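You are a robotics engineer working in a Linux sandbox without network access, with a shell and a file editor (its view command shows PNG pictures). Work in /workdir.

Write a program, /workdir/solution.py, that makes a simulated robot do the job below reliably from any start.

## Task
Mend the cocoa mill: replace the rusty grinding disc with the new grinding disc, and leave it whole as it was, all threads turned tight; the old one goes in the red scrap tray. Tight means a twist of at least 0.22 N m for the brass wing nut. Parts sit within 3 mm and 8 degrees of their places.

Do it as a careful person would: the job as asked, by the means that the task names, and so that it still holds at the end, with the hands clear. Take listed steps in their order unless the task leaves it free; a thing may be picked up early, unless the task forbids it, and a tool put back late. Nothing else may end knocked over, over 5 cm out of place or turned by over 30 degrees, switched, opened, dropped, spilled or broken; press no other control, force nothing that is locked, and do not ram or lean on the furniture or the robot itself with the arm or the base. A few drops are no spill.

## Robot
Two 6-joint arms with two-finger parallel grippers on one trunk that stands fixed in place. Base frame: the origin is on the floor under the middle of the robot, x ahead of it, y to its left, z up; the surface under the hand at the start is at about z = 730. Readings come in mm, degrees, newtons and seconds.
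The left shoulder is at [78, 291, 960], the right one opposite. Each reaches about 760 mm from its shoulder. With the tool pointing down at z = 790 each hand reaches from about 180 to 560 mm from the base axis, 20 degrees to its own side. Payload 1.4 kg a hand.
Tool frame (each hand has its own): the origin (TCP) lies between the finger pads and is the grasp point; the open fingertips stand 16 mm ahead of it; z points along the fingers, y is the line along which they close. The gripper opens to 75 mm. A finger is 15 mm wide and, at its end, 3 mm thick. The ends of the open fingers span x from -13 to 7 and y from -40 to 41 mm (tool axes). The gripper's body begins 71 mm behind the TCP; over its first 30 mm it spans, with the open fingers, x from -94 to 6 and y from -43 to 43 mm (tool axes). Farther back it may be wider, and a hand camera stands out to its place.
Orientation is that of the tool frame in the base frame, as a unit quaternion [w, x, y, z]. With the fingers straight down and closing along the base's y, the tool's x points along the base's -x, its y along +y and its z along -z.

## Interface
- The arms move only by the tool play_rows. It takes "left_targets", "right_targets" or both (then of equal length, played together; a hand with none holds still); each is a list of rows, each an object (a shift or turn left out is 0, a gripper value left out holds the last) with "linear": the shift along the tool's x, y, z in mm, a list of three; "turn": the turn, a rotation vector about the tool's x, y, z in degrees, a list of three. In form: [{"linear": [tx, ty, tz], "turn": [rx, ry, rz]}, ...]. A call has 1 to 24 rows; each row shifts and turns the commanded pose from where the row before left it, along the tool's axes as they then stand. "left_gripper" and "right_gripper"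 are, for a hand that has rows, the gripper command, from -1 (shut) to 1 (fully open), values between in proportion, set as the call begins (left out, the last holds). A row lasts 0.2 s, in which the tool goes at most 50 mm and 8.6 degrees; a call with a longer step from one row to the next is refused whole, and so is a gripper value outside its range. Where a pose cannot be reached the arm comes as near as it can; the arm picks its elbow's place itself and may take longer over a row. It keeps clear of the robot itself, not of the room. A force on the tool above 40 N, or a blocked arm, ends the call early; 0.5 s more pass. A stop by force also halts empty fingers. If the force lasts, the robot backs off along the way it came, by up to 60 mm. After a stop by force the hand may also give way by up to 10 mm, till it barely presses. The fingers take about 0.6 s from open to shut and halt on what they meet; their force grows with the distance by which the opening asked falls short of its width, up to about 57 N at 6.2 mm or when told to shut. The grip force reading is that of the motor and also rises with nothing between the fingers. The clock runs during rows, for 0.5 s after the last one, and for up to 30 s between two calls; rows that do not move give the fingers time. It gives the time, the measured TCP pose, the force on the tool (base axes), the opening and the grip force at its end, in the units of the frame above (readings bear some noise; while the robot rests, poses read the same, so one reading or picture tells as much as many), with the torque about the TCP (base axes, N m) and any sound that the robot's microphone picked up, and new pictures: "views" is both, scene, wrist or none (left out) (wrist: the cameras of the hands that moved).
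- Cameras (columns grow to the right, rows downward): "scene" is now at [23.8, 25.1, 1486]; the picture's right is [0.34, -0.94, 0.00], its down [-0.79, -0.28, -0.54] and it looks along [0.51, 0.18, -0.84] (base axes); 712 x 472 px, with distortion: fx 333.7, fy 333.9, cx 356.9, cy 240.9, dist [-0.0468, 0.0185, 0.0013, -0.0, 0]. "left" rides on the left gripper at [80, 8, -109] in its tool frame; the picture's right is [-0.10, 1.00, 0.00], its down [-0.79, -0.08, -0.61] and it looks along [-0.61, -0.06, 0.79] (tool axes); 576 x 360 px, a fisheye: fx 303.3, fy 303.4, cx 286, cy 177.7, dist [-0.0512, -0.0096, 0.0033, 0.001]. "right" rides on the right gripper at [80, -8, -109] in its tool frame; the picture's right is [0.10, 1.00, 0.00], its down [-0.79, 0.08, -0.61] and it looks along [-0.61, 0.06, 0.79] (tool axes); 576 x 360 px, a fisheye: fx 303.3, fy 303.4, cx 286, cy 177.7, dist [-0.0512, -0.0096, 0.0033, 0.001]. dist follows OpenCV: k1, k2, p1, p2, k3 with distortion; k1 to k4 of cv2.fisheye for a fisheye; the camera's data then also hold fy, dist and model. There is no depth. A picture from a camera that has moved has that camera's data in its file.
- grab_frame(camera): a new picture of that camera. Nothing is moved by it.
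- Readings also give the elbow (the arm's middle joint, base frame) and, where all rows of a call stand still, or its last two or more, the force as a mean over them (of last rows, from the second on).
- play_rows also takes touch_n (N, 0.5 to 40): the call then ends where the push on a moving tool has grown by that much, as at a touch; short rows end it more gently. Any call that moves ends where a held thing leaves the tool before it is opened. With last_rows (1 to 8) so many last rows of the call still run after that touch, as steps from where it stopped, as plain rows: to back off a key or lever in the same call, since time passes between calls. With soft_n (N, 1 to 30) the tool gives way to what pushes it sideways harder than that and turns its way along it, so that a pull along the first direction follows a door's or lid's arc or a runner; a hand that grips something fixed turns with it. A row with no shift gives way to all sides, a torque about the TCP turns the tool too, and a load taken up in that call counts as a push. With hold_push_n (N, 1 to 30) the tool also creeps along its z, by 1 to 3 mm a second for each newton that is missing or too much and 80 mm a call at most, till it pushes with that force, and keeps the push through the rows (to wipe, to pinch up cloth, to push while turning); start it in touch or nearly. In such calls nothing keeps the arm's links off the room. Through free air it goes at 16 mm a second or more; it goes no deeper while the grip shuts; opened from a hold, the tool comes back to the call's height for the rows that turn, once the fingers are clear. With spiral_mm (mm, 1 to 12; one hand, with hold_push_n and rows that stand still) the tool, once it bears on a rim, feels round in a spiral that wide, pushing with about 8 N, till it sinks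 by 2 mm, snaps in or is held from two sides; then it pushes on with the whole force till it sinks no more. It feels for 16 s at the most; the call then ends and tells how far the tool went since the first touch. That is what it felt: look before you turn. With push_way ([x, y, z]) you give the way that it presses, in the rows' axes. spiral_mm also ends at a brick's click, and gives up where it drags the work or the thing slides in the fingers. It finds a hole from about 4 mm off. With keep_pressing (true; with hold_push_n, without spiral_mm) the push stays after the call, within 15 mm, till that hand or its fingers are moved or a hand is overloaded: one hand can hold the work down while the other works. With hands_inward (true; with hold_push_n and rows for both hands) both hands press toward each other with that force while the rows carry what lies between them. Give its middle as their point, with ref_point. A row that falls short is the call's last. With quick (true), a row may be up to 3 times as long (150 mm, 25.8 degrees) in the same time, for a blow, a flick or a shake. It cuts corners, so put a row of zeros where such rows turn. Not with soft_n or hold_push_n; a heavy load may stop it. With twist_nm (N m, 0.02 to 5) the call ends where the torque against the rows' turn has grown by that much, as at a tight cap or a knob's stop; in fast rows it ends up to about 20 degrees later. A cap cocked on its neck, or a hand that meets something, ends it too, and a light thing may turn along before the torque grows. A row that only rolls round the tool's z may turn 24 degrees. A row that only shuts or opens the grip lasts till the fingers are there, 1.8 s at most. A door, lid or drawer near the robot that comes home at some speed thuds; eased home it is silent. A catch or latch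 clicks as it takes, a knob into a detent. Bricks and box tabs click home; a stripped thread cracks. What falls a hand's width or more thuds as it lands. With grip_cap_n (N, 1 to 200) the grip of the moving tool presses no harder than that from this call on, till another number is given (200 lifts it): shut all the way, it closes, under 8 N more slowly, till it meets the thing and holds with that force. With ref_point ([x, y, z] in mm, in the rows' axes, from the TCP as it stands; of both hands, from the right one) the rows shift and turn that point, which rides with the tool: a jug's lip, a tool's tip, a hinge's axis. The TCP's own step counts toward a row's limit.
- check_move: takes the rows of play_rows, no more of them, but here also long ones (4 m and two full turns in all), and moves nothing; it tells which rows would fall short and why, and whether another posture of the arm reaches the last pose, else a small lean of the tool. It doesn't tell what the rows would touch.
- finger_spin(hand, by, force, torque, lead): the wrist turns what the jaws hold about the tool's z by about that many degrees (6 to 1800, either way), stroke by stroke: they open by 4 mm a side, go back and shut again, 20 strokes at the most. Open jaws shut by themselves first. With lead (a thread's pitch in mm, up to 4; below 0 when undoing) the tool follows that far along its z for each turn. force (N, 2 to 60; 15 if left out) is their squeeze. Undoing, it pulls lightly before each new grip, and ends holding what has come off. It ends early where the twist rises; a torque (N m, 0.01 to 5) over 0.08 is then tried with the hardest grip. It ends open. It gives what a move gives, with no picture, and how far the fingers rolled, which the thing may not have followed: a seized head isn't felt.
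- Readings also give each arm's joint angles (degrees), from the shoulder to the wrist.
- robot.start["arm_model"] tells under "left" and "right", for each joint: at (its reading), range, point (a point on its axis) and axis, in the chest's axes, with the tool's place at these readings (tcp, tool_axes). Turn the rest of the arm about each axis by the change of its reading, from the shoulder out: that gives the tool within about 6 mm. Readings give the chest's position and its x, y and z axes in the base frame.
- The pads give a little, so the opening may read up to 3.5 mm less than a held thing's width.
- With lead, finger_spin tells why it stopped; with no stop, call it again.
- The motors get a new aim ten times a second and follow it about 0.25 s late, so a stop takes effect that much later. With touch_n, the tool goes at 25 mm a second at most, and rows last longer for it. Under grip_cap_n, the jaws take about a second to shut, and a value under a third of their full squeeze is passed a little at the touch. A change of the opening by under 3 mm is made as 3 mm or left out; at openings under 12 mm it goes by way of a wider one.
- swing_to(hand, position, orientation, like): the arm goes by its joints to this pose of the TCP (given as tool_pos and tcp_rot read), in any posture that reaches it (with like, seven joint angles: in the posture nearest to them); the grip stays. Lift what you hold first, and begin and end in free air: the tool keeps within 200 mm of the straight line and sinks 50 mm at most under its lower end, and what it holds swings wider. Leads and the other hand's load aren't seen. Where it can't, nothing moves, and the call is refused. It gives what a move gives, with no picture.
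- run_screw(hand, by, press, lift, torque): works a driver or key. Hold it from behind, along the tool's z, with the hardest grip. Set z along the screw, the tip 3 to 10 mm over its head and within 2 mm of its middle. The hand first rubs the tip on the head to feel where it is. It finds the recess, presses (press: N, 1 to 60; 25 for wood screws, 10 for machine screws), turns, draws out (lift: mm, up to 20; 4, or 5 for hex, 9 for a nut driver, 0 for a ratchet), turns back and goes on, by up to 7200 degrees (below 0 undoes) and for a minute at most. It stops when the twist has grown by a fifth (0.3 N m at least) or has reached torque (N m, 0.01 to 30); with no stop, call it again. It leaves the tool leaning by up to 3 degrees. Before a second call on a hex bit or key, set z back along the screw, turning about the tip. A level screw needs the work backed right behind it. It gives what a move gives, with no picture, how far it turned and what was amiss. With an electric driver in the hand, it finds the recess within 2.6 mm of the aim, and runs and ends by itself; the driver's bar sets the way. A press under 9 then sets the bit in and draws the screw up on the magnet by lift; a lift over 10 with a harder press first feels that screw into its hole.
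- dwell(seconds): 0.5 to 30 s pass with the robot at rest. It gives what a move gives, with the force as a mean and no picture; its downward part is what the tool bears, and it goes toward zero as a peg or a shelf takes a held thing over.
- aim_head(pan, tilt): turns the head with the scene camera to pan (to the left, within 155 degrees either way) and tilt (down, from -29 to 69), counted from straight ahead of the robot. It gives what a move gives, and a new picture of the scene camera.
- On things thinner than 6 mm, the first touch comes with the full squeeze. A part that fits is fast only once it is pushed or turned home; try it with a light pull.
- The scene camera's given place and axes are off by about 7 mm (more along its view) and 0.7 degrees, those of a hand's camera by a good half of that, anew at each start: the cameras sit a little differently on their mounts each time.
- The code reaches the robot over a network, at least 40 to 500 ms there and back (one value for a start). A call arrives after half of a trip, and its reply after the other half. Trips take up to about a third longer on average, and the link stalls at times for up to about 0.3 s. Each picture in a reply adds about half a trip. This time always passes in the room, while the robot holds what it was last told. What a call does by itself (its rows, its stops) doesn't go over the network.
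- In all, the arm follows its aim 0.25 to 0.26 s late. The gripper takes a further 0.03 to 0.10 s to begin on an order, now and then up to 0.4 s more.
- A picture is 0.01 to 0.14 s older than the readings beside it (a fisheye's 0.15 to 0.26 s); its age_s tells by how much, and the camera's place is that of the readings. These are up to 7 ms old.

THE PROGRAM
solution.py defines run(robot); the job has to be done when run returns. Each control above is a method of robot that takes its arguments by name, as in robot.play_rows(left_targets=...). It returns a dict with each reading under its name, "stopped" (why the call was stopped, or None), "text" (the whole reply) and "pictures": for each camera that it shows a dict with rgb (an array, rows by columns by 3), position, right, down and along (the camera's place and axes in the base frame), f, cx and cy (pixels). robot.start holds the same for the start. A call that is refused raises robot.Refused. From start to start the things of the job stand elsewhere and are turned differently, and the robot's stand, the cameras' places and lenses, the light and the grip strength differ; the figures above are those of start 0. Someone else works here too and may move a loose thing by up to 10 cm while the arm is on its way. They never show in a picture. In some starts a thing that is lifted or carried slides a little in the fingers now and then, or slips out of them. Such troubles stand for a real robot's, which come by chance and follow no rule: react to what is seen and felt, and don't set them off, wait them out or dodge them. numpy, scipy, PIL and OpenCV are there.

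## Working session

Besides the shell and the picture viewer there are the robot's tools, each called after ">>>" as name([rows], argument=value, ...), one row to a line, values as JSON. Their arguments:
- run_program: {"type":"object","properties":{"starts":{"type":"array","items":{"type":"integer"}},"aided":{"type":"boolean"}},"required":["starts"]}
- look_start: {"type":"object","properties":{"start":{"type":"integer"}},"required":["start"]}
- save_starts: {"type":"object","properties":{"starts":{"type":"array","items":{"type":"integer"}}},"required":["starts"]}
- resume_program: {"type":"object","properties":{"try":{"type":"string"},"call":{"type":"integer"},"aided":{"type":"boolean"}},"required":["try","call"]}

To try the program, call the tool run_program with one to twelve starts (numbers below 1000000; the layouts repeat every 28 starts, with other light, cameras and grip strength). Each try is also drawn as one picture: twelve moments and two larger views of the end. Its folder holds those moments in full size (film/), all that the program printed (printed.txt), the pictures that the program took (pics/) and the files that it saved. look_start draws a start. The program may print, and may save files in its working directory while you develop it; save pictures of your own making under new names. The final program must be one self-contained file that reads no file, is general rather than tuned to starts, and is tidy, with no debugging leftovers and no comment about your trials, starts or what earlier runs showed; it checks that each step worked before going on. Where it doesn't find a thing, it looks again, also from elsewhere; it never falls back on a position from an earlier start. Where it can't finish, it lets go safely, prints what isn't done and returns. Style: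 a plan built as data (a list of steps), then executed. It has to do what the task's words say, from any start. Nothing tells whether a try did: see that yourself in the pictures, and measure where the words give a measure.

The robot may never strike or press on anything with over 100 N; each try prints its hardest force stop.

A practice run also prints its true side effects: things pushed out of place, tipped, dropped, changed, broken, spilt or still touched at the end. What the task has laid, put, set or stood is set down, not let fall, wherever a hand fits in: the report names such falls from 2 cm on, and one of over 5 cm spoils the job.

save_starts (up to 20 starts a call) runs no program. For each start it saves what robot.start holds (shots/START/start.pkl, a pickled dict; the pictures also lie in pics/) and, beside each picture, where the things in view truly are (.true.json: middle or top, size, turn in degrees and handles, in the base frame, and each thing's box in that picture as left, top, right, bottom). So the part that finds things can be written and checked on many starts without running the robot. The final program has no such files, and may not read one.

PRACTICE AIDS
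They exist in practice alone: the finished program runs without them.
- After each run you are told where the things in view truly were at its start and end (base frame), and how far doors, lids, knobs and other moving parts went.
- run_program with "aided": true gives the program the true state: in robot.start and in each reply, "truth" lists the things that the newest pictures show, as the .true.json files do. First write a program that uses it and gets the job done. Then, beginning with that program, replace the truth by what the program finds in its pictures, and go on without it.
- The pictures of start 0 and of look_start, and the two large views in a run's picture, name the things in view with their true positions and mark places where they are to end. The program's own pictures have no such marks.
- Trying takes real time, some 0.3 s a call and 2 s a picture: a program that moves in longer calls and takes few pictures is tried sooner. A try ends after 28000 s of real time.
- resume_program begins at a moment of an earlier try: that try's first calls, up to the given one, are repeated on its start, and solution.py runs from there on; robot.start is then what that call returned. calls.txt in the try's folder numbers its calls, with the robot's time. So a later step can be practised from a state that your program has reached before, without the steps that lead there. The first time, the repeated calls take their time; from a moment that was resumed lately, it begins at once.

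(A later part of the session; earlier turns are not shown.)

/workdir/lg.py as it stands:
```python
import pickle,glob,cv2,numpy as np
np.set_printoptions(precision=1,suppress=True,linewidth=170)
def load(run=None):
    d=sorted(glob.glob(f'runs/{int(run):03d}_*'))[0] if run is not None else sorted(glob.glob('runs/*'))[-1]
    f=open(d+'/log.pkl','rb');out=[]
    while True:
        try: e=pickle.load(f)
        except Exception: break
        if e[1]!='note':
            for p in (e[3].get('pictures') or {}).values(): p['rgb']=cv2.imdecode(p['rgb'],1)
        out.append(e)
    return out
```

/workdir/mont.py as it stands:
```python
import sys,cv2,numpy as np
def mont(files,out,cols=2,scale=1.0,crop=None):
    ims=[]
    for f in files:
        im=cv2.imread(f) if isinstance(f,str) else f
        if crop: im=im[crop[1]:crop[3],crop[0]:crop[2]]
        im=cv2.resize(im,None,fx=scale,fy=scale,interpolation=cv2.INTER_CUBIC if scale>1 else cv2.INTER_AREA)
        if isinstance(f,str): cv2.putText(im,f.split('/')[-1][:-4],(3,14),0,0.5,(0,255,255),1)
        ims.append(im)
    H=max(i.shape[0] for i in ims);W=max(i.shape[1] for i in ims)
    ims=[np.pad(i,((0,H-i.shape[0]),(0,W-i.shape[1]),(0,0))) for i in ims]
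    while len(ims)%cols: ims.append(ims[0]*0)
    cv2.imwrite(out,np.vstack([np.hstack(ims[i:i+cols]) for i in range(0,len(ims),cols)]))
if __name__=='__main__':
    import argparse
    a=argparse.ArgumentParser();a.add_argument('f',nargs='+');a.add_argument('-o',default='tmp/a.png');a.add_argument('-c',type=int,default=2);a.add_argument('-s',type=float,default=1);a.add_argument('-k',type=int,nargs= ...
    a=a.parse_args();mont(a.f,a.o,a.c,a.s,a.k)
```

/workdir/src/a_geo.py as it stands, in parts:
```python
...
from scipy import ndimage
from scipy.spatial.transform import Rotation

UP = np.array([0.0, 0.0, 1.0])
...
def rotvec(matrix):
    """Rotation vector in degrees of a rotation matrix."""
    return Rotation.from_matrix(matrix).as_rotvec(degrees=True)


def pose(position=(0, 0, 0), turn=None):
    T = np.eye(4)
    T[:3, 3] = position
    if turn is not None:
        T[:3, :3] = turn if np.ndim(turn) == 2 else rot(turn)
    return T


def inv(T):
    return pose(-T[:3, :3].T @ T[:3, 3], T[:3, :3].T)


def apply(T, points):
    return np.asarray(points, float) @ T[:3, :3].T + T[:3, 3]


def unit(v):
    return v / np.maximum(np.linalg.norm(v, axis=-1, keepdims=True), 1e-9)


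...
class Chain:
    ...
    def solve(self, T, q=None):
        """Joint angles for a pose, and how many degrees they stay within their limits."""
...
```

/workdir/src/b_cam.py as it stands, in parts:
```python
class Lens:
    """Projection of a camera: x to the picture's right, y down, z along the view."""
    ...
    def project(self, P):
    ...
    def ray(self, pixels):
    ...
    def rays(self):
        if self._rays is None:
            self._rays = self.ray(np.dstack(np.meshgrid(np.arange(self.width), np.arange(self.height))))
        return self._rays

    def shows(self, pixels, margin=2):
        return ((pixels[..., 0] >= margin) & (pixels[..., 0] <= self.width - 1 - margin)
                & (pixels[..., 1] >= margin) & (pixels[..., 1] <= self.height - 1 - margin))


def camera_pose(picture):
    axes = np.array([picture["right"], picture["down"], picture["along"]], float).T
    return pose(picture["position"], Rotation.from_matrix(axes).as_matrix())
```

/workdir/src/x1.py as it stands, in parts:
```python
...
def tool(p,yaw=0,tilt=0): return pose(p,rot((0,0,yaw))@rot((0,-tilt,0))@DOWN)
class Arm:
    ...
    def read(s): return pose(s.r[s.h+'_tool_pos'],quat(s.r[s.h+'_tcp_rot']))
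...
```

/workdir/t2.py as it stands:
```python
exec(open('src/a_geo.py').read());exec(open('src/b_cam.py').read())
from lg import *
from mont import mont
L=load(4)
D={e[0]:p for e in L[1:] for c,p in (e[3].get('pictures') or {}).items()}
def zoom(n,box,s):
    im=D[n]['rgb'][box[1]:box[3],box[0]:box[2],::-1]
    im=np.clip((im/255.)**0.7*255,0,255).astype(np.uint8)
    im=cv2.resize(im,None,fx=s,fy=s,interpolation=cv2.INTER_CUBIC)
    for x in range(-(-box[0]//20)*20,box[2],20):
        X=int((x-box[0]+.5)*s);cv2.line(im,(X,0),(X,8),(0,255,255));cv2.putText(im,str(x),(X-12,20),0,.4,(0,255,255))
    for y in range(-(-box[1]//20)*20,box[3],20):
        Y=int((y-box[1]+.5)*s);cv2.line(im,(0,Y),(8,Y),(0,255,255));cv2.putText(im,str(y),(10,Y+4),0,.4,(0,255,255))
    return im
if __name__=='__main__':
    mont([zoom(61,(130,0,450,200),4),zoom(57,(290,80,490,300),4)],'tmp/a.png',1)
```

View /workdir/tmp/a.png

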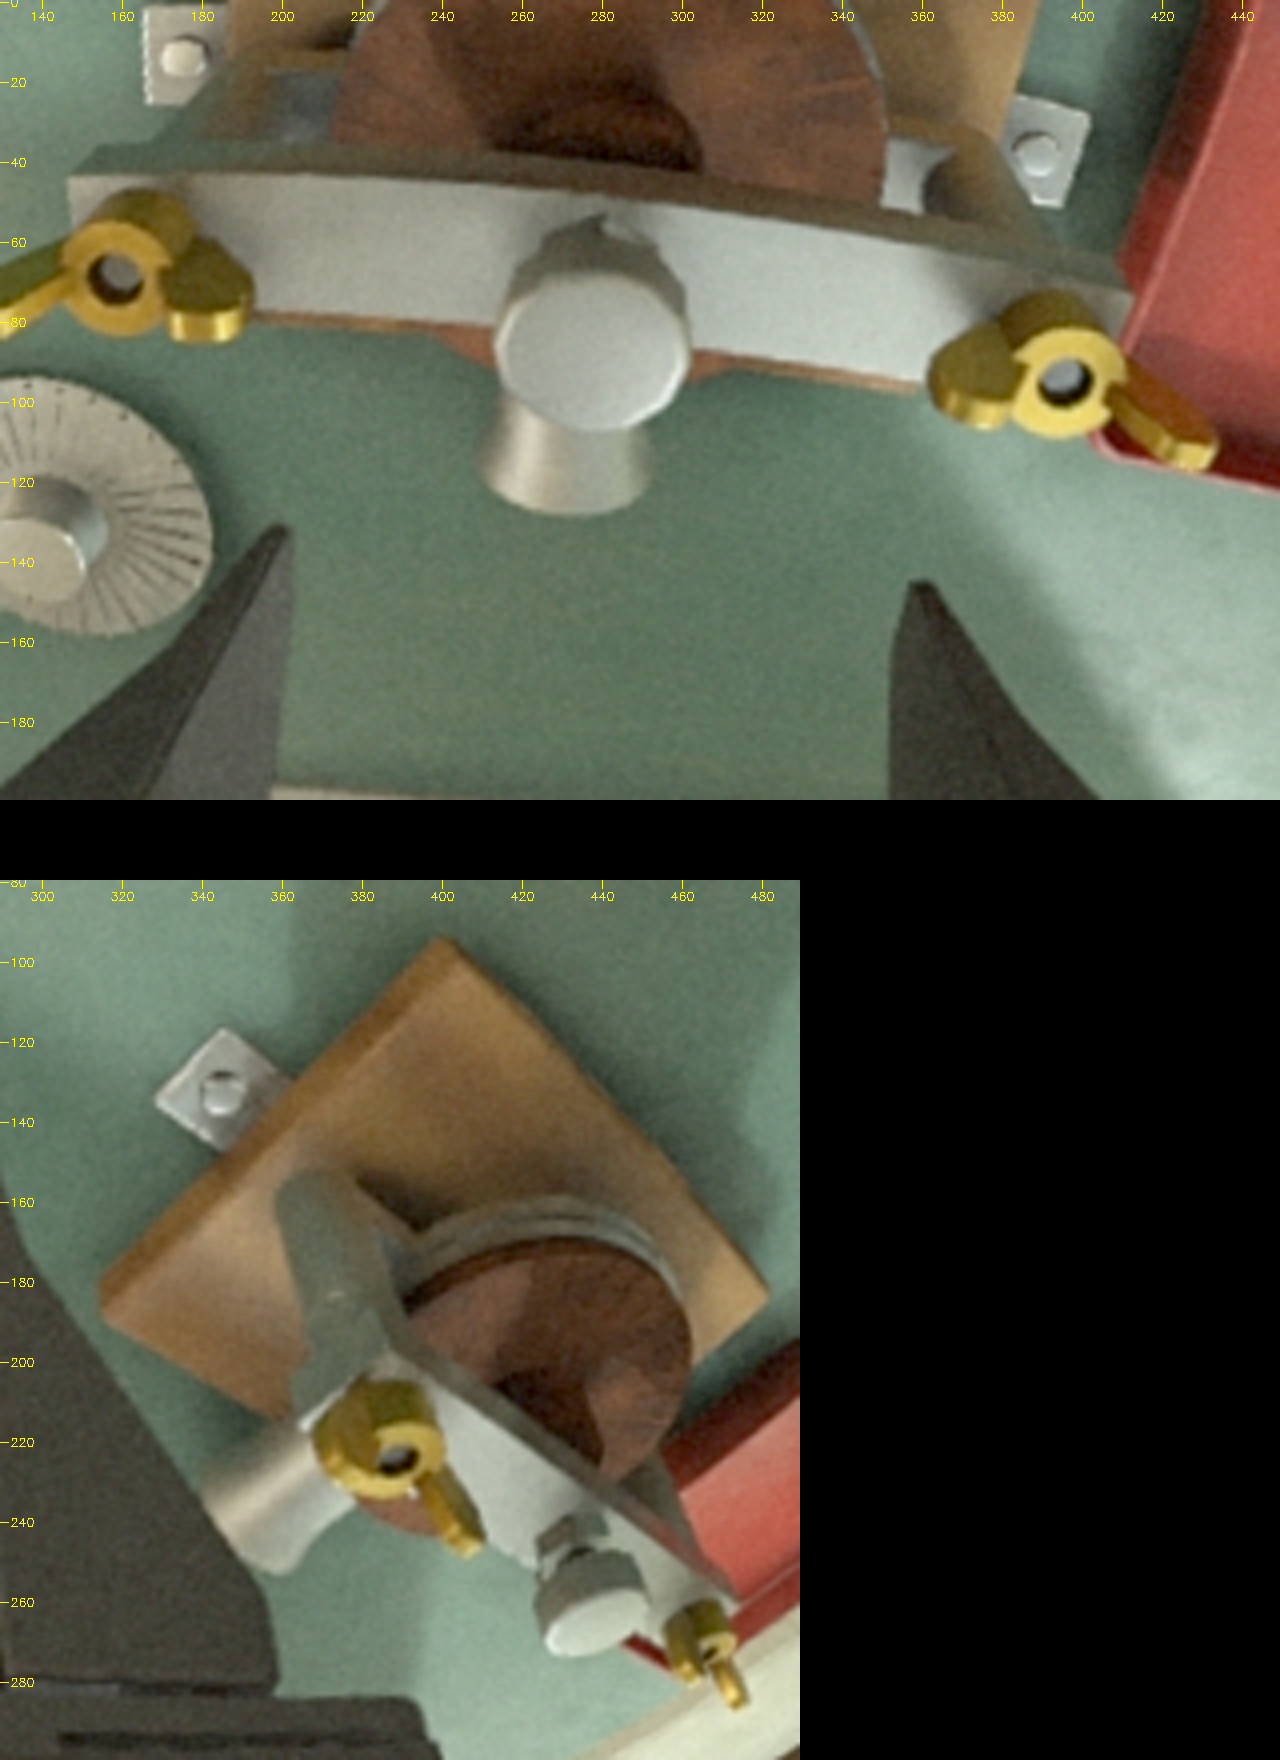

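```bash
cd /workdir; cat > t3.py <<'E'
from t2 import *
def z2(n,box,s):
    D[n]['rgb']=np.clip((D[n]['rgb']/255.)**0.7*300,0,255).astype(np.uint8); return zoom(n,box,s)
mont([z2(73,(180,130,310,250),5),z2(76,(190,130,360,250),4),z2(54,(80,120,240,340),4),zoom(54,(330,120,490,340),4)],'tmp/a.png',2)
import pickle
for s in range(4):
  st=pickle.load(open(f'shots/{s}/start.pkl','rb'))
  for h in ('left','right'):
    p=st['pictures'][h];q=st[h+'_tcp_rot']
    T=pose(st[h+'_tool_pos'],Rotation.from_quat([q[1],q[2],q[3],q[0]]).as_matrix())
    X=inv(T)@camera_pose(p);print(h,X[:3,3],X[:3,:3].T.ravel()*100,p['f'],p['cx'],p['cy'],p['dist']*100,p['rgb'].shape)
E
python3 t3.py
```

```text
left [  80.3    8.2 -109.8] [ -9.7  99.5   0.  -78.7  -7.7 -61.2 -60.9  -6.   79.1] 303.3 286.0 177.7 [-5.1 -1.   0.3  0.1] (360, 576, 3)
right [  79.9   -6.2 -109.1] [  9.8  99.5  -0.  -78.7   7.7 -61.2 -60.9   6.   79.1] 303.3 286.0 177.7 [-5.1 -1.   0.3  0.1] (360, 576, 3)
left [  79.8    8.4 -109.4] [ -9.8  99.5   0.2 -78.6  -7.6 -61.4 -61.1  -6.2  78.9] 303.3 286.0 177.7 [-5.1 -1.   0.3  0.1] (360, 576, 3)
right [  79.2   -6.9 -109. ] [  9.6  99.5  -0.  -78.6   7.6 -61.3 -61.1   5.9  79. ] 303.3 286.0 177.7 [-5.1 -1.   0.3  0.1] (360, 576, 3)
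left [  79.8    8.2 -109.4] [-10.   99.5   0.  -78.6  -7.9 -61.3 -61.   -6.2  79. ] 303.3 286.0 177.7 [-5.1 -1.   0.3  0.1] (360, 576, 3)
right [  79.    -8.  -109.2] [  9.6  99.5   0.  -78.8   7.6 -61.2 -60.9   5.8  79.1] 303.3 286.0 177.7 [-5.1 -1.   0.3  0.1] (360, 576, 3)
left [  79.9    8.4 -109.7] [ -9.7  99.5   0.2 -78.7  -7.5 -61.3 -61.   -6.1  79. ] 303.3 286.0 177.7 [-5.1 -1.   0.3  0.1] (360, 576, 3)
right [  79.    -7.9 -109.1] [  9.9  99.5   0.1 -78.7   7.9 -61.3 -61.    6.   79. ] 303.3 286.0 177.7 [-5.1 -1.   0.3  0.1] (360, 576, 3)
```

View /workdir/tmp/a.png

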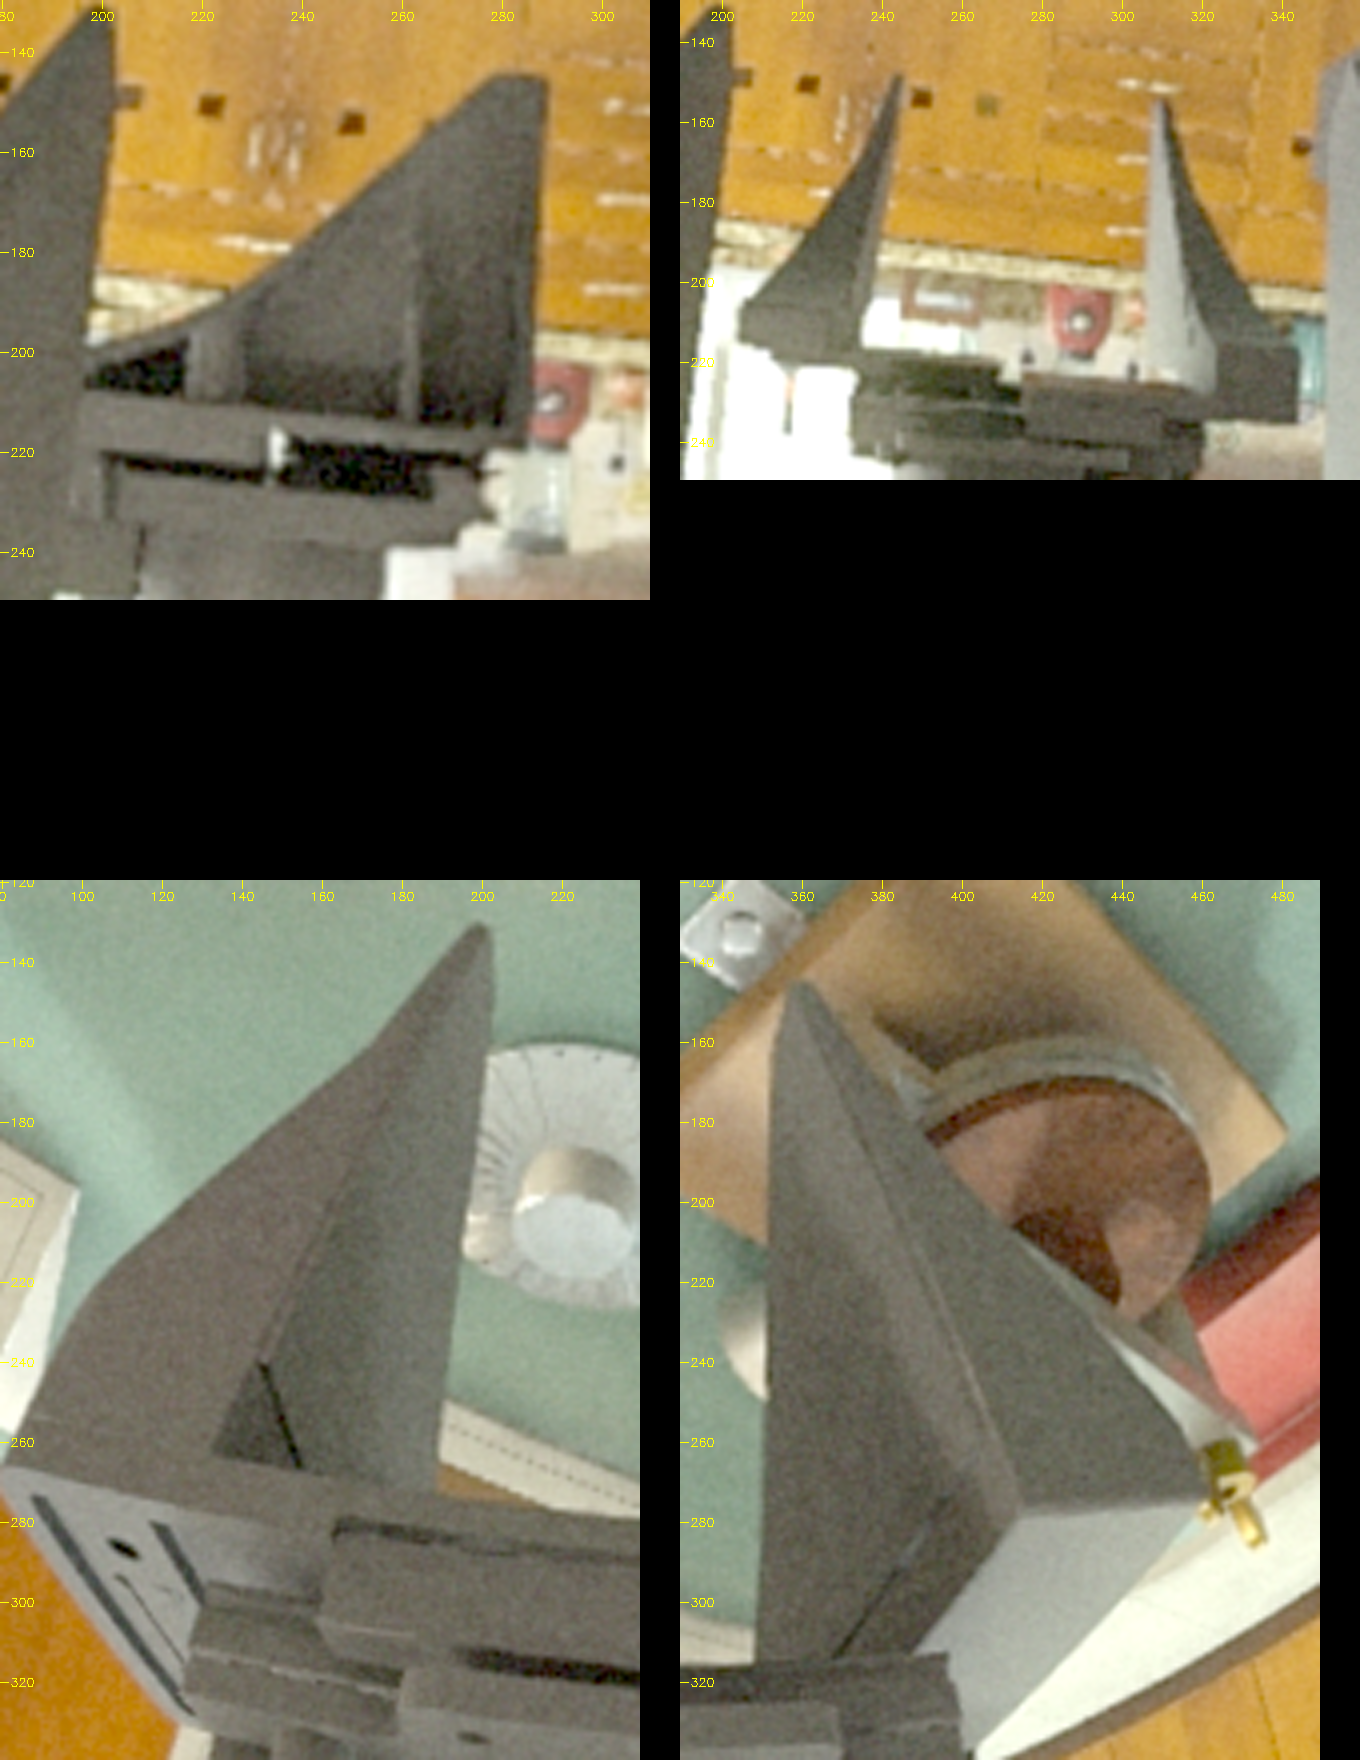

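```bash
cd /workdir; cat > src/c_shape.py <<'E'


# How each material looks against steel: log(red / green), log(green / blue).
TINT = {"table": (-0.35, 0.1), "steel": (0.0, 0.0), "wood": (0.35, 0.55), "brass": (0.22, 1.1),
        "rust": (0.7, 0.45), "red": (1.3, 0.0), "finger": (0.0, 0.0)}


class Solid:
    """A convex piece of a thing, with points along its edges."""

    def __init__(self, corners, material, bores=(), traced=True):
        corners = np.asarray(corners, float)
        hull = ConvexHull(corners)
        self.tint = np.array(TINT[material])
        self.planes = np.unique(hull.equations.round(5), axis=0)
        self.middle = (corners.min(0) + corners.max(0)) / 2
        self.radius = np.linalg.norm(corners - self.middle, axis=1).max()
        rows = []
        for i, face in enumerate(hull.simplices if traced else []):
            for k, j in enumerate(hull.neighbors[i]):
                a, b = hull.equations[i, :3], hull.equations[j, :3]
                if j > i and a @ b < 0.9999:
                    p, q = corners[np.delete(face, k)]
                    rows += self._along(p, q, a, b, a @ b < 0.75)
        for ring in bores:
            for p, q in zip(ring, np.roll(ring, 1, 0)):
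                rows += self._along(p, q, UP, UP, True)
        self.edges = np.array(rows).reshape(-1, 13)

    @staticmethod
    def _along(p, q, a, b, sharp):
        n = int(np.ceil(np.linalg.norm(q - p) / 2.5))
        return [np.r_[p + (q - p) * (i + 0.5) / n, (q - p) / n, a, b, sharp] for i in range(n)]

    def entry(self, eye, rays):
        """How far each ray goes before it enters the piece; infinity if it misses."""
        depth = np.full(len(rays), np.inf)
        to = self.middle - eye
        along = rays @ to
        near = np.flatnonzero(to @ to - along * np.abs(along) < self.radius ** 2)
        rate = rays[near] @ self.planes[:, :3].T
        t = -(self.planes[:, :3] @ eye + self.planes[:, 3]) / np.where(np.abs(rate) < 1e-9, 1e-9, rate)
        enter = np.where(rate < 0, t, -np.inf).max(1)
        hit = (enter < np.where(rate >= 0, t, np.inf).min(1)) & (enter > 0)
        depth[near[hit]] = enter[hit]
        return depth


def ring(radius, z, x=0.0, y=0.0, sides=36):
    a = np.arange(sides) * 2 * np.pi / sides
    return np.c_[x + radius * np.cos(a), y + radius * np.sin(a), np.full(sides, z)]


def lathe(profile, material, y=0.0, sides=36, **more):
    return Solid(np.vstack([ring(r, z, 0, y, sides) for r, z in profile]), material, **more)


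def box(xs, ys, zs, material, **more):
    return Solid([(x, y, z) for x in xs for y in ys for z in zs], material, **more)


def cast(scene, rays):
    """Depth, tint and number of the first body on each ray from the camera; a scene lists (solids, pose)."""
    depth = np.full(len(rays), np.inf)
    tint = np.tile(TINT["table"], (len(rays), 1))
    body = np.full(len(rays), -1)
    for number, (solids, T) in enumerate(scene):
        eye, turned = inv(T)[:3, 3], rays @ T[:3, :3]
        for solid in solids:
            d = solid.entry(eye, turned)
            first = d < depth
            depth[first], tint[first], body[first] = d[first], solid.tint, number
    return depth, tint, body


class Outline:
    """The edges of a body that a camera would see."""

    def __init__(self, lens, solids, T, others=()):
        edges = np.vstack([s.edges for s in solids])
        sight = inv(T)[:3, 3] - edges[:, :3]
        front_a, front_b = (sight * edges[:, 6:9]).sum(1) > 0, (sight * edges[:, 9:12]).sum(1) > 0
        edges = edges[(front_a != front_b) | (front_a & front_b & (edges[:, 12] > 0))]
        P = apply(T, edges[:, :3])
        pixels = lens.project(P)
        step = lens.project(P + edges[:, 3:6] @ T[:3, :3].T * 0.1) - pixels
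        normals = unit(step[:, ::-1] * [1, -1])
        scene = [(solids, T), *others]
        seen = lens.shows(pixels, 3) & (cast(scene, unit(P))[0] > np.linalg.norm(P, axis=1) - 0.6)
        self.points, self.pixels, self.normals = edges[seen, :3], pixels[seen], normals[seen]
        self.weights = np.minimum(np.linalg.norm(step[seen], axis=1) * 10 / 4, 1)
        sides = [cast(scene, lens.ray(self.pixels + s * self.normals)) for s in (-1.5, 1.5)]
        self.contrast = sides[1][1] - sides[0][1]
        self.border = (sides[0][2] != 0) | (sides[1][2] != 0)

    def __len__(self):
        return len(self.points)
E
sed -i 's/^from scipy.spatial.transform import Rotation/from scipy.spatial import ConvexHull\nfrom scipy.spatial.transform import Rotation/' src/a_geo.py
cat > mdl.py <<'E'
for f in 'a_geo b_cam c_shape'.split(): exec(open(f'src/{f}.py').read())
PAR=dict(bx0=-62,bx1=62,by=70,bz=14,tx=12,ty=92,tz=2,pr=9,pz=79,kr=11,kz0=100,kz1=112,hr=9,hz=101,br=4,
  dr=45,dz=49,dhr=15,dhz0=56,barx=12,bary=75,barz=89,ny=64,lr=46,lz0=30,lz1=44,wt=2.2,wy=21,wz=112,wr=7)
def model(p):
    g=type('P',(),p)
    S=[box((g.bx0,g.bx1),(-g.by,g.by),(0,g.bz),'wood')]
    for s in (1,-1):
        S+=[box((-g.tx,g.tx),(s*g.by,s*g.ty),(0,g.tz),'steel'),lathe([(g.pr,g.bz),(g.pr,g.pz)],'steel',y=s*g.ny)]
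        S+=[lathe([(g.hr,g.barz),(g.hr,g.hz)],'brass',y=s*g.ny,bores=[ring(g.br,g.hz,0,s*g.ny,16)])]
        for t in (1,-1):
            a=np.arange(16)*np.pi/8
            S+=[Solid([(x,s*g.ny+t*y,z) for x in (-g.wt,g.wt) for y,z in [(7,g.barz+3),(7,g.hz)]+list(zip(g.wy-g.wr+g.wr*np.cos(a),g.wz-g.wr+g.wr*np.sin(a)))],'brass')]
    S+=[box((-g.barx,g.barx),(-g.bary,g.bary),(g.pz,g.barz),'steel'),lathe([(g.kr,g.kz0),(g.kr,g.kz1)],'steel')]
    S+=[lathe([(g.dr,46),(g.dr,g.dz),(g.dhr,g.dhz0)],'rust',sides=60),lathe([(g.dhr,g.dhz0),(g.dhr,70)],'rust'),lathe([(g.lr,g.lz0),(g.lr,g.lz1)],'steel',sides=60)]
    return S
E
cat > t4.py <<'E'
from t2 import *
from mdl import *
from scipy.optimize import least_squares
# hand labelled points
def px(X,Y,x0,y0,s,oy=0): return (X/s+x0-.5,(Y-oy)/s+y0-.5)
a=lambda X,Y:px(X,Y,130,0,4); b=lambda X,Y:px(X,Y,290,80,4,880)
def pts(g): return {61:[((0,-64,g[0]),a(115,277)),((0,64,g[0]),a(1064,382)),((0,0,112),a(592,350)),((-12,-75,89),a(68,178)),((-12,75,89),a(1135,294)),((-g[1],-g[2],2),a(143,5)),((g[1],-g[2],2),a(145,104)),((-g[1],g[2],2),a(1089,113)),((g[1],g[2],2),a(1060,206)),((-12,-75,g[7]),a(100,148))],
 57:[((0,-64,g[0]),b(396,1455)),((0,64,g[0]),b(712,1647)),((0,0,112),b(596,1622)),((-12,-75,89),b(389,1350)),((12,-75,89),b(298,1423)),((-g[1],-g[2],2),b(223,1027)),((g[1],-g[2],2),b(155,1101)),((g[3],-g[5],g[6]),b(455,944)),((g[3],-g[5],0),b(437,937)),((g[3],g[5],g[6]),b(770,1298)),((g[4],-g[5],g[6]),b(101,1311)),((g[4],-g[5],0),b(99,1282))]}
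M=pose((340,-39,730))
T0={n:inv(camera_pose(D[n]))@M for n in (61,57)}
def res(x):
    o=[]
    for i,(n,l) in enumerate(pts(x[12:]).items()):
        T=T0[n]@pose(x[6*i:6*i+3],x[6*i+3:6*i+6])
        o+=list((Lens(D[n]).project(apply(T,[p for p,_ in l]))-[u for _,u in l]).ravel())
    return o
r=least_squares(res,np.r_[np.zeros(12),101,12,92,-62,62,70,14,79]);print(r.x,r.fun)
E
python3 t4.py
```

```text
[ -3.2  -2.3  -1.7   0.6   1.4  -1.3   0.    0.1  -0.1   1.5   1.5  -0.6  99.5  11.7  97.7 -58.8  60.4  75.7  11.4  79. ] [ 1.2  0.7 -0.7 -0.2 -0.1  2.   0.3 -1.6 -0.1 -1.2 -0.4  0.5  0.   0.4  0.6  0.2  0.2  0.1 -1.1 -1.1 -0.1  0.2 -1.3  1.2  1.  -0.1  0.9 -1.7 -1.   0.9  0.6  0.4  0.5
  0.4 -0.5  2.3 -0.  -1.2  0.6 -1.7 -0.3 -0.2 -0.3 -0.4]
```

```bash
cd /workdir; cat > src/d_fit.py <<'E'


class Photo:
    """A picture, made ready for finding edges."""

    def __init__(self, picture, lens):
        self.lens = lens
        self.rgb = cv2.GaussianBlur(picture["rgb"].astype(np.float32), (0, 0), 0.7)
        log = np.log(self.rgb + 10)
        light = np.log(self.rgb.mean(2) + 10)
        self.tint = np.dstack([log[..., 0] - log[..., 1], log[..., 1] - log[..., 2]])
        self.features = np.dstack([light, cv2.GaussianBlur(self.tint, (0, 0), 0.6)])
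        self._slopes = {}

    def slopes(self, blur):
        if blur not in self._slopes:
            smooth = cv2.GaussianBlur(self.features, (0, 0), blur) * (1 + blur / 2) if blur else self.features
            self._slopes[blur] = [cv2.Sobel(smooth, -1, *d) / 8 for d in ((1, 0), (0, 1))]
        return self._slopes[blur]

    @staticmethod
    def sample(image, pixels):
        return cv2.remap(image, pixels.astype(np.float32), None, cv2.INTER_LINEAR)

    def evidence(self, outline, pixels, blur=0):
        """From 0 to 1, how much each of the pixels (edge points by trials) looks like its edge."""
        gx, gy = (self.sample(g, pixels) for g in self.slopes(blur))
        nx, ny = (outline.normals[:, k, None, None].astype(np.float32) for k in (0, 1))
        across, along = gx * nx + gy * ny, gy * nx - gx * ny
        way = unit(outline.contrast).astype(np.float32)[:, None]
        light = np.abs(across[..., 0])
        tinted = 1.2 * (across[..., 1:] * way).sum(-1) + 0.35 * light
        plain = 0.8 * light + 0.5 * np.hypot(across[..., 1], across[..., 2])
        e = np.where(np.linalg.norm(outline.contrast, axis=1)[:, None] > 0.2, tinted, plain)
        e = np.maximum(e - 0.5 * np.sqrt((along * along).sum(-1)), 0)
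        return e / (e + 0.04)

    def score(self, outline):
        if len(outline) < 8:
            return 0.0
        return float(np.average(self.evidence(outline, outline.pixels[:, None])[:, 0], weights=outline.weights))

    def match(self, outline, reach):
        """For each edge point the offset to the best edge nearby, and the trust in it."""
        offsets = np.arange(-2 * reach - 2, 2 * reach + 2.1, 0.5)
        pixels = outline.pixels[:, None] + offsets[:, None] * outline.normals[:, None]
        e = self.evidence(outline, pixels)
        line = self.sample(self.rgb, pixels) ** 0.75
        steep = np.zeros_like(e)
        steep[:, 2:-2] = np.linalg.norm(line[:, 4:] - line[:, :-4], axis=-1)
        peak = (steep >= np.roll(steep, 1, 1)) & (steep > np.roll(steep, -1, 1))
        peak[:, :3] = peak[:, -3:] = False
        best = np.argmax(peak * e * np.exp(-0.5 * (offsets / reach) ** 2), 1).clip(1, len(offsets) - 2)
        i = np.arange(len(best))
        a, b, c = (steep[i, best + k] for k in (-1, 0, 1))
        fine = 0.25 * (a - c) / np.minimum(a - 2 * b + c, -1e-6)
        return offsets[best] + fine.clip(-0.5, 0.5), (peak * e)[i, best] ** 2 * outline.weights


def doubt(T, shift, turn):
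    """The ways in which a pose may be off: columns of (shift, turn about the camera), one sigma each.

    shift (mm) and turn (degrees) are given along and about the axes of the frame T."""
    shifts = T[:3, :3] * shift
    turns = T[:3, :3] * np.radians(turn)
    return np.block([[shifts, np.cross(T[:3, 3], turns.T).T], [np.zeros((3, 3)), turns]])


def nudged(T, twist):
    """The pose after a screw motion."""
    v, w = twist[:3], twist[3:]
    wv = np.cross(w, v)
    return pose(v + wv / 2 + np.cross(w, wv) / 6, np.degrees(w)) @ T


def pixel_rates(lens, P, ways):
    """How the pixels of the points move with each of the ways: points by 2 by ways."""
    motion = ways[:3].T[None] + np.cross(ways[3:].T[None], P[:, None])
    return ((lens.project(P[:, None] + 0.01 * motion) - lens.project(P)[:, None]) * 100).transpose(0, 2, 1)


class Fit:
    """The pose of a body in the camera's frame, drawn onto the edges of a photo."""

    def __init__(self, photo, solids, guess, ways, others=(), z=None, reaches=(4, 3, 2, 1.5, 1.2, 1.2)):
        z = np.zeros(ways.shape[1]) if z is None else z.copy()
        self.score, self.length, self.pose, self.z = 0.0, 0.0, guess, z
        for reach in reaches:
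            T = nudged(guess, ways @ z)
            outline = Outline(photo.lens, solids, T, others)
            if len(outline) < 12:
                return
            offset, trust = photo.match(outline, reach)
            J = np.einsum("ni,nik->nk", outline.normals, pixel_rates(photo.lens, apply(T, outline.points), ways))
            step = np.zeros(len(z))
            for _ in range(5):
                w = 2 * trust / (1 + ((offset - J @ step) / (0.7 * reach)) ** 2) ** 2 / max(1, reach / 2)
                H = (J.T * w) @ J + np.eye(len(z))
                step = np.linalg.solve(H, (J.T * w) @ offset - z)
            z += step
        self.pose = nudged(guess, ways @ z)
        self.outline = Outline(photo.lens, solids, self.pose, others)
        self.score, self.length = photo.score(self.outline), self.outline.weights.sum()
        self.covariance = ways @ np.linalg.inv(H) @ ways.T

    @property
    def merit(self):
        return self.score - 0.002 * self.z @ self.z


def search(photo, solids, guess, ways, others=(), tries=4):
    """The best fit within three sigmas of the guess."""
    outline = Outline(photo.lens, solids, guess, others)
    if len(outline) < 12:
        return Fit(photo, solids, guess, ways, others)
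    J = pixel_rates(photo.lens, apply(guess, outline.points), ways)
    across = np.einsum("ni,nik->nk", outline.normals, J)
    power, modes = np.linalg.eigh((across.T * outline.weights) @ across / outline.weights.sum())
    spread, modes = np.sqrt(np.maximum(power[::-1], 0)), modes[:, ::-1]
    pitch = 1.5
    while np.prod(2 * np.floor(3 * spread / pitch) + 1) > 6000:
        pitch *= 1.1
    axes = [np.arange(-np.floor(3 * s / pitch), np.floor(3 * s / pitch) + 1) * pitch / max(s, 1e-6) for s in spread]
    grid = np.stack(np.meshgrid(*axes), -1).reshape(-1, len(axes))
    grid = grid[(grid ** 2).sum(1) <= 11] @ modes.T
    blur = float(np.clip(round(pitch * 0.8), 1, 4))
    merit = np.concatenate([
        outline.weights @ photo.evidence(outline, outline.pixels[:, None] + (J @ part.T).transpose(0, 2, 1), blur)
        for part in np.array_split(grid, 1 + len(grid) // 500)])
    merit = merit / outline.weights.sum() - 0.002 * (grid ** 2).sum(1)
    fits = []
    while len(fits) < tries and merit.max() > -1:
        z = grid[merit.argmax()]
        fits.append(Fit(photo, solids, guess, ways, others, z))
        merit[np.linalg.norm((grid - z) @ modes * spread, axis=1) < 2.1 * pitch] = -2
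    return max(fits, key=lambda fit: fit.merit)
E
cat > mdl.py <<'E'
for f in 'a_geo b_cam c_shape d_fit'.split(): exec(open(f'src/{f}.py').read())
from lg import *
from mont import mont
import time,pickle
PAR=dict(bx0=-60,bx1=60,by=76,bz=12,tx=12,ty=98,tz=2,pr=9,pz=79,kr=11,kz0=100,kz1=112,hr=8,hz=100,br=4,
  dr=45,dz=49,dhr=15,dhz0=56,barx=12,bary=75,barz=89,ny=64,lr=46,lz0=30,lz1=44,wt=2.2,wy=21,wz=112,wr=7)
def model(p):
    g=type('P',(),p)
    S=[box((g.bx0,g.bx1),(-g.by,g.by),(0,g.bz),'wood')]
    for s in (1,-1):
        S+=[box((-g.tx,g.tx),(s*g.by,s*g.ty),(0,g.tz),'steel'),lathe([(g.pr,g.bz),(g.pr,g.pz)],'steel',y=s*g.ny)]
        S+=[lathe([(g.hr,g.barz),(g.hr,g.hz)],'brass',y=s*g.ny,bores=[ring(g.br,g.hz,0,s*g.ny,16)])]
        for t in (1,-1):
            a=np.arange(16)*np.pi/8
            S+=[Solid([(x,s*g.ny+t*y,z) for x in (-g.wt,g.wt) for y,z in [(7,g.barz+3),(7,g.hz)]+list(zip(g.wy-g.wr+g.wr*np.cos(a),g.wz-g.wr+g.wr*np.sin(a)))],'brass')]
    S+=[box((-g.barx,g.barx),(-g.bary,g.bary),(g.pz,g.barz),'steel'),lathe([(g.kr,g.kz0),(g.kr,g.kz1)],'steel')]
    S+=[lathe([(g.dr,46),(g.dr,g.dz),(g.dhr,g.dhz0)],'rust',sides=60),lathe([(g.dhr,g.dhz0),(g.dhr,70)],'rust'),lathe([(g.lr,g.lz0),(g.lr,g.lz1)],'steel',sides=60)]
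    return S
def quat(q): return Rotation.from_quat([q[1],q[2],q[3],q[0]]).as_matrix()
def fingers(w):
    S=[]
    for s in (1,-1):
        secs=[(16,-5,7,2.5),(-10,-32,7,9),(-45,-80,7,27),(-60,-94,7,30)]
        for A,B in zip(secs,secs[1:]):
            S.append(Solid([(x,s*(w/2+y),z) for z,x0,x1,t in (A,B) for x in (x0,x1) for y in (0,t)],'finger'))
    S.append(box((-94,7),(-50,50),(-120,-60),'finger'))
    return S
def draw(pic,outs,s=2,box=None,gam=.8):
    im=np.clip((pic['rgb'][...,::-1]/255.)**gam*255,0,255).astype(np.uint8)
    box=box or (0,0,im.shape[1],im.shape[0])
    im=cv2.resize(im[box[1]:box[3],box[0]:box[2]],None,fx=s,fy=s,interpolation=cv2.INTER_CUBIC)
    for o,c in zip(outs,[(255,255,0),(255,0,255),(0,255,255),(0,255,0),(0,0,255)]*3):
        for u in (o.pixels if hasattr(o,'pixels') else o):
            x,y=np.round((u-box[:2]+.5)*s-.5).astype(int)
            if 0<=x<im.shape[1]-1 and 0<=y<im.shape[0]-1: im[y:y+2,x:x+2]=c
    return im
E
cat > t5.py <<'E'
from mdl import *
S=model(PAR);out=[];data=[]
for run,M in ((4,(340,-39,730)),(3,(390,11,730))):
  if run==4: L=[(e[0],e[3]) for e in load(4)]
  else: L=list(enumerate(pickle.load(open('runs/003_start3/log.pkl','rb'))))
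  for n,r in L:
    for h,p in (r.get('pictures') or {}).items():
        if h=='scene' or (run==4 and n in (0,4,5,6,7,55,56,57,58,73,76)): continue
        t=time.time()
        lens=Lens(p);ph=Photo(p,lens);C=camera_pose(p);tool=pose(r[h+'_tool_pos'],quat(r[h+'_tcp_rot']))
        X=inv(C)@tool
        f=search(ph,S,inv(C)@pose(M),doubt(X@pose((-20,0,-60)),5,2),[(fingers(r[h+'_width']),X)])
        true=pose(M)@inv(f.pose)@X
        print(run,n,h[0],'%.2f %3d'%(f.score,f.length),true[:3,3]-tool[:3,3],rotvec(true[:3,:3]@tool[:3,:3].T),rotvec(tool[:3,:3].T@true[:3,:3]),'%.1fs'%(time.time()-t))
        if f.score>.3: data.append((p,r[h+'_width'],X,f.pose))
        if run==4 and n in (3,10,12,13,62,66): out.append(draw(p,[f.outline,Outline(lens,fingers(r[h+'_width']),X)],1.5))
mont(out,'tmp/a.png',2);pickle.dump(data,open('tmp/data.pkl','wb'))
E
python3 t5.py
```

```text
4 3 l 0.61 251 [-0.9  6.3  7.4] [ 1.3 -1.8 -2.6] [-2.  -0.9  2.6] 0.5s
4 9 l 0.64 476 [-3.9 -3.1  0.3] [ 0.6 -2.1 -2.2] [-0.2 -2.   2.3] 0.6s
4 10 l 0.59 565 [-4.7 -1.6  0.3] [ 0.8 -2.  -2.3] [-0.4 -2.   2.4] 0.5s
4 11 l 0.60 666 [-3.6 -1.9  2.2] [ 1.1 -2.6 -1.5] [-1.9 -1.7  1.9] 0.5s
4 12 l 0.60 570 [-7.8 -7.8  1.3] [ 0.7 -1.8 -2.9] [ 1.3 -1.7  2.6] 0.4s
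4 13 l 0.58 677 [ 5.  -2.4  1.7] [ 0.5 -3.3 -1.9] [-2.6  1.5  2.3] 0.6s
4 14 l 0.59 418 [-0.4 -1.4 -1.5] [ 0.3 -2.  -2.1] [-0.9 -1.5  2.3] 0.4s
4 15 l 0.67 697 [ 0.6 -5.5  1. ] [-0.5 -2.9 -2.4] [-2.8 -1.5  2. ] 0.6s
4 54 r 0.66 307 [ 3.   2.3 -0. ] [-0.8 -0.3  1.9] [ 0.9  0.1 -1.9] 0.5s
4 60 r 0.64 496 [1.9 4.3 0.5] [-0.4 -0.9  1.3] [ 0.2 -0.9 -1.4] 0.6s
4 61 r 0.59 576 [1.  4.4 0.6] [-0.6 -0.7  1.4] [ 0.4 -0.6 -1.5] 0.5s
4 62 r 0.62 668 [-1.3  4.8  0.4] [-1.  -1.9  0.7] [ 1.7 -1.1 -0.9] 0.6s
4 63 r 0.60 469 [2.9 2.2 0.5] [-0.5 -0.9  2.2] [-0.7 -1.  -2.1] 0.4s
4 64 r 0.59 677 [-3.6  2.2  1.2] [-2.  -2.1  0.8] [ 1.2  2.5 -1. ] 0.6s
4 65 r 0.62 414 [0.9 5.3 0.9] [-0.2 -1.4  1.5] [ 0.6 -1.  -1.7] 0.4s
4 66 r 0.64 598 [ 3.6  4.7 -5.6] [ 0.3 -1.8  2.1] [ 0.4 -1.8 -2.1] 0.5s
4 67 r 0.66 677 [-2.6  5.6 -1.5] [-0.6 -1.5  1.2] [ 1.8 -0.  -0.9] 0.5s
3 3 l 0.68 601 [ 8.  -1.8 -2.3] [-0.6  0.3 -3. ] [0.6 0.3 3. ] 0.7s
3 4 l 0.66 712 [ 5.5 -1.2 -2.6] [-0.2  0.7 -3.3] [0.3 0.8 3.3] 0.6s
3 5 l 0.64 731 [ 4.5 -4.9 -2.6] [-0.7  0.7 -2.9] [0.6 0.9 2.9] 0.6s
3 6 l 0.66 476 [ 4.  -5.8 -2.7] [ 0.1  1.1 -1.8] [0.6 0.7 1.9] 0.4s
3 7 l 0.67 622 [-1.6 -6.  -1.2] [ 0.4  0.4 -2.5] [0.3 0.4 2.5] 0.5s
3 8 l 0.67 466 [-0.5 -7.2 -4.5] [-0.6  0.3 -2.9] [ 0.3 -0.7  2.9] 0.4s
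3 10 l 0.00   0 [-0. -0. -0.] [ 0. -0. -0.] [-0. -0.  0.] 0.0s
3 13 r 0.65 538 [ 9.2 -8.2  3.8] [-0.2 -1.3 -0.9] [ 0.3 -1.4  0.8] 0.6s
3 14 r 0.66 758 [ 4.  -3.7  1.9] [-1.4  0.3 -1.2] [1.4 0.3 1.2] 0.6s
3 15 r 0.63 737 [1.7 1.6 1. ] [-0.9  0.2 -1.2] [0.8 0.2 1.2] 0.5s
3 16 r 0.65 480 [3.7 0.2 2.9] [-1.4  0.1 -1.3] [0.9 1.2 1.2] 0.4s
3 17 r 0.63 597 [ 1.2 -0.7  4.2] [-2.   0.4 -1.5] [-0.4  2.   1.5] 0.5s
3 18 r 0.65 476 [1.8 0.2 1.5] [-1.1  0.  -0.7] [-0.   1.1  0.7] 0.4s
```

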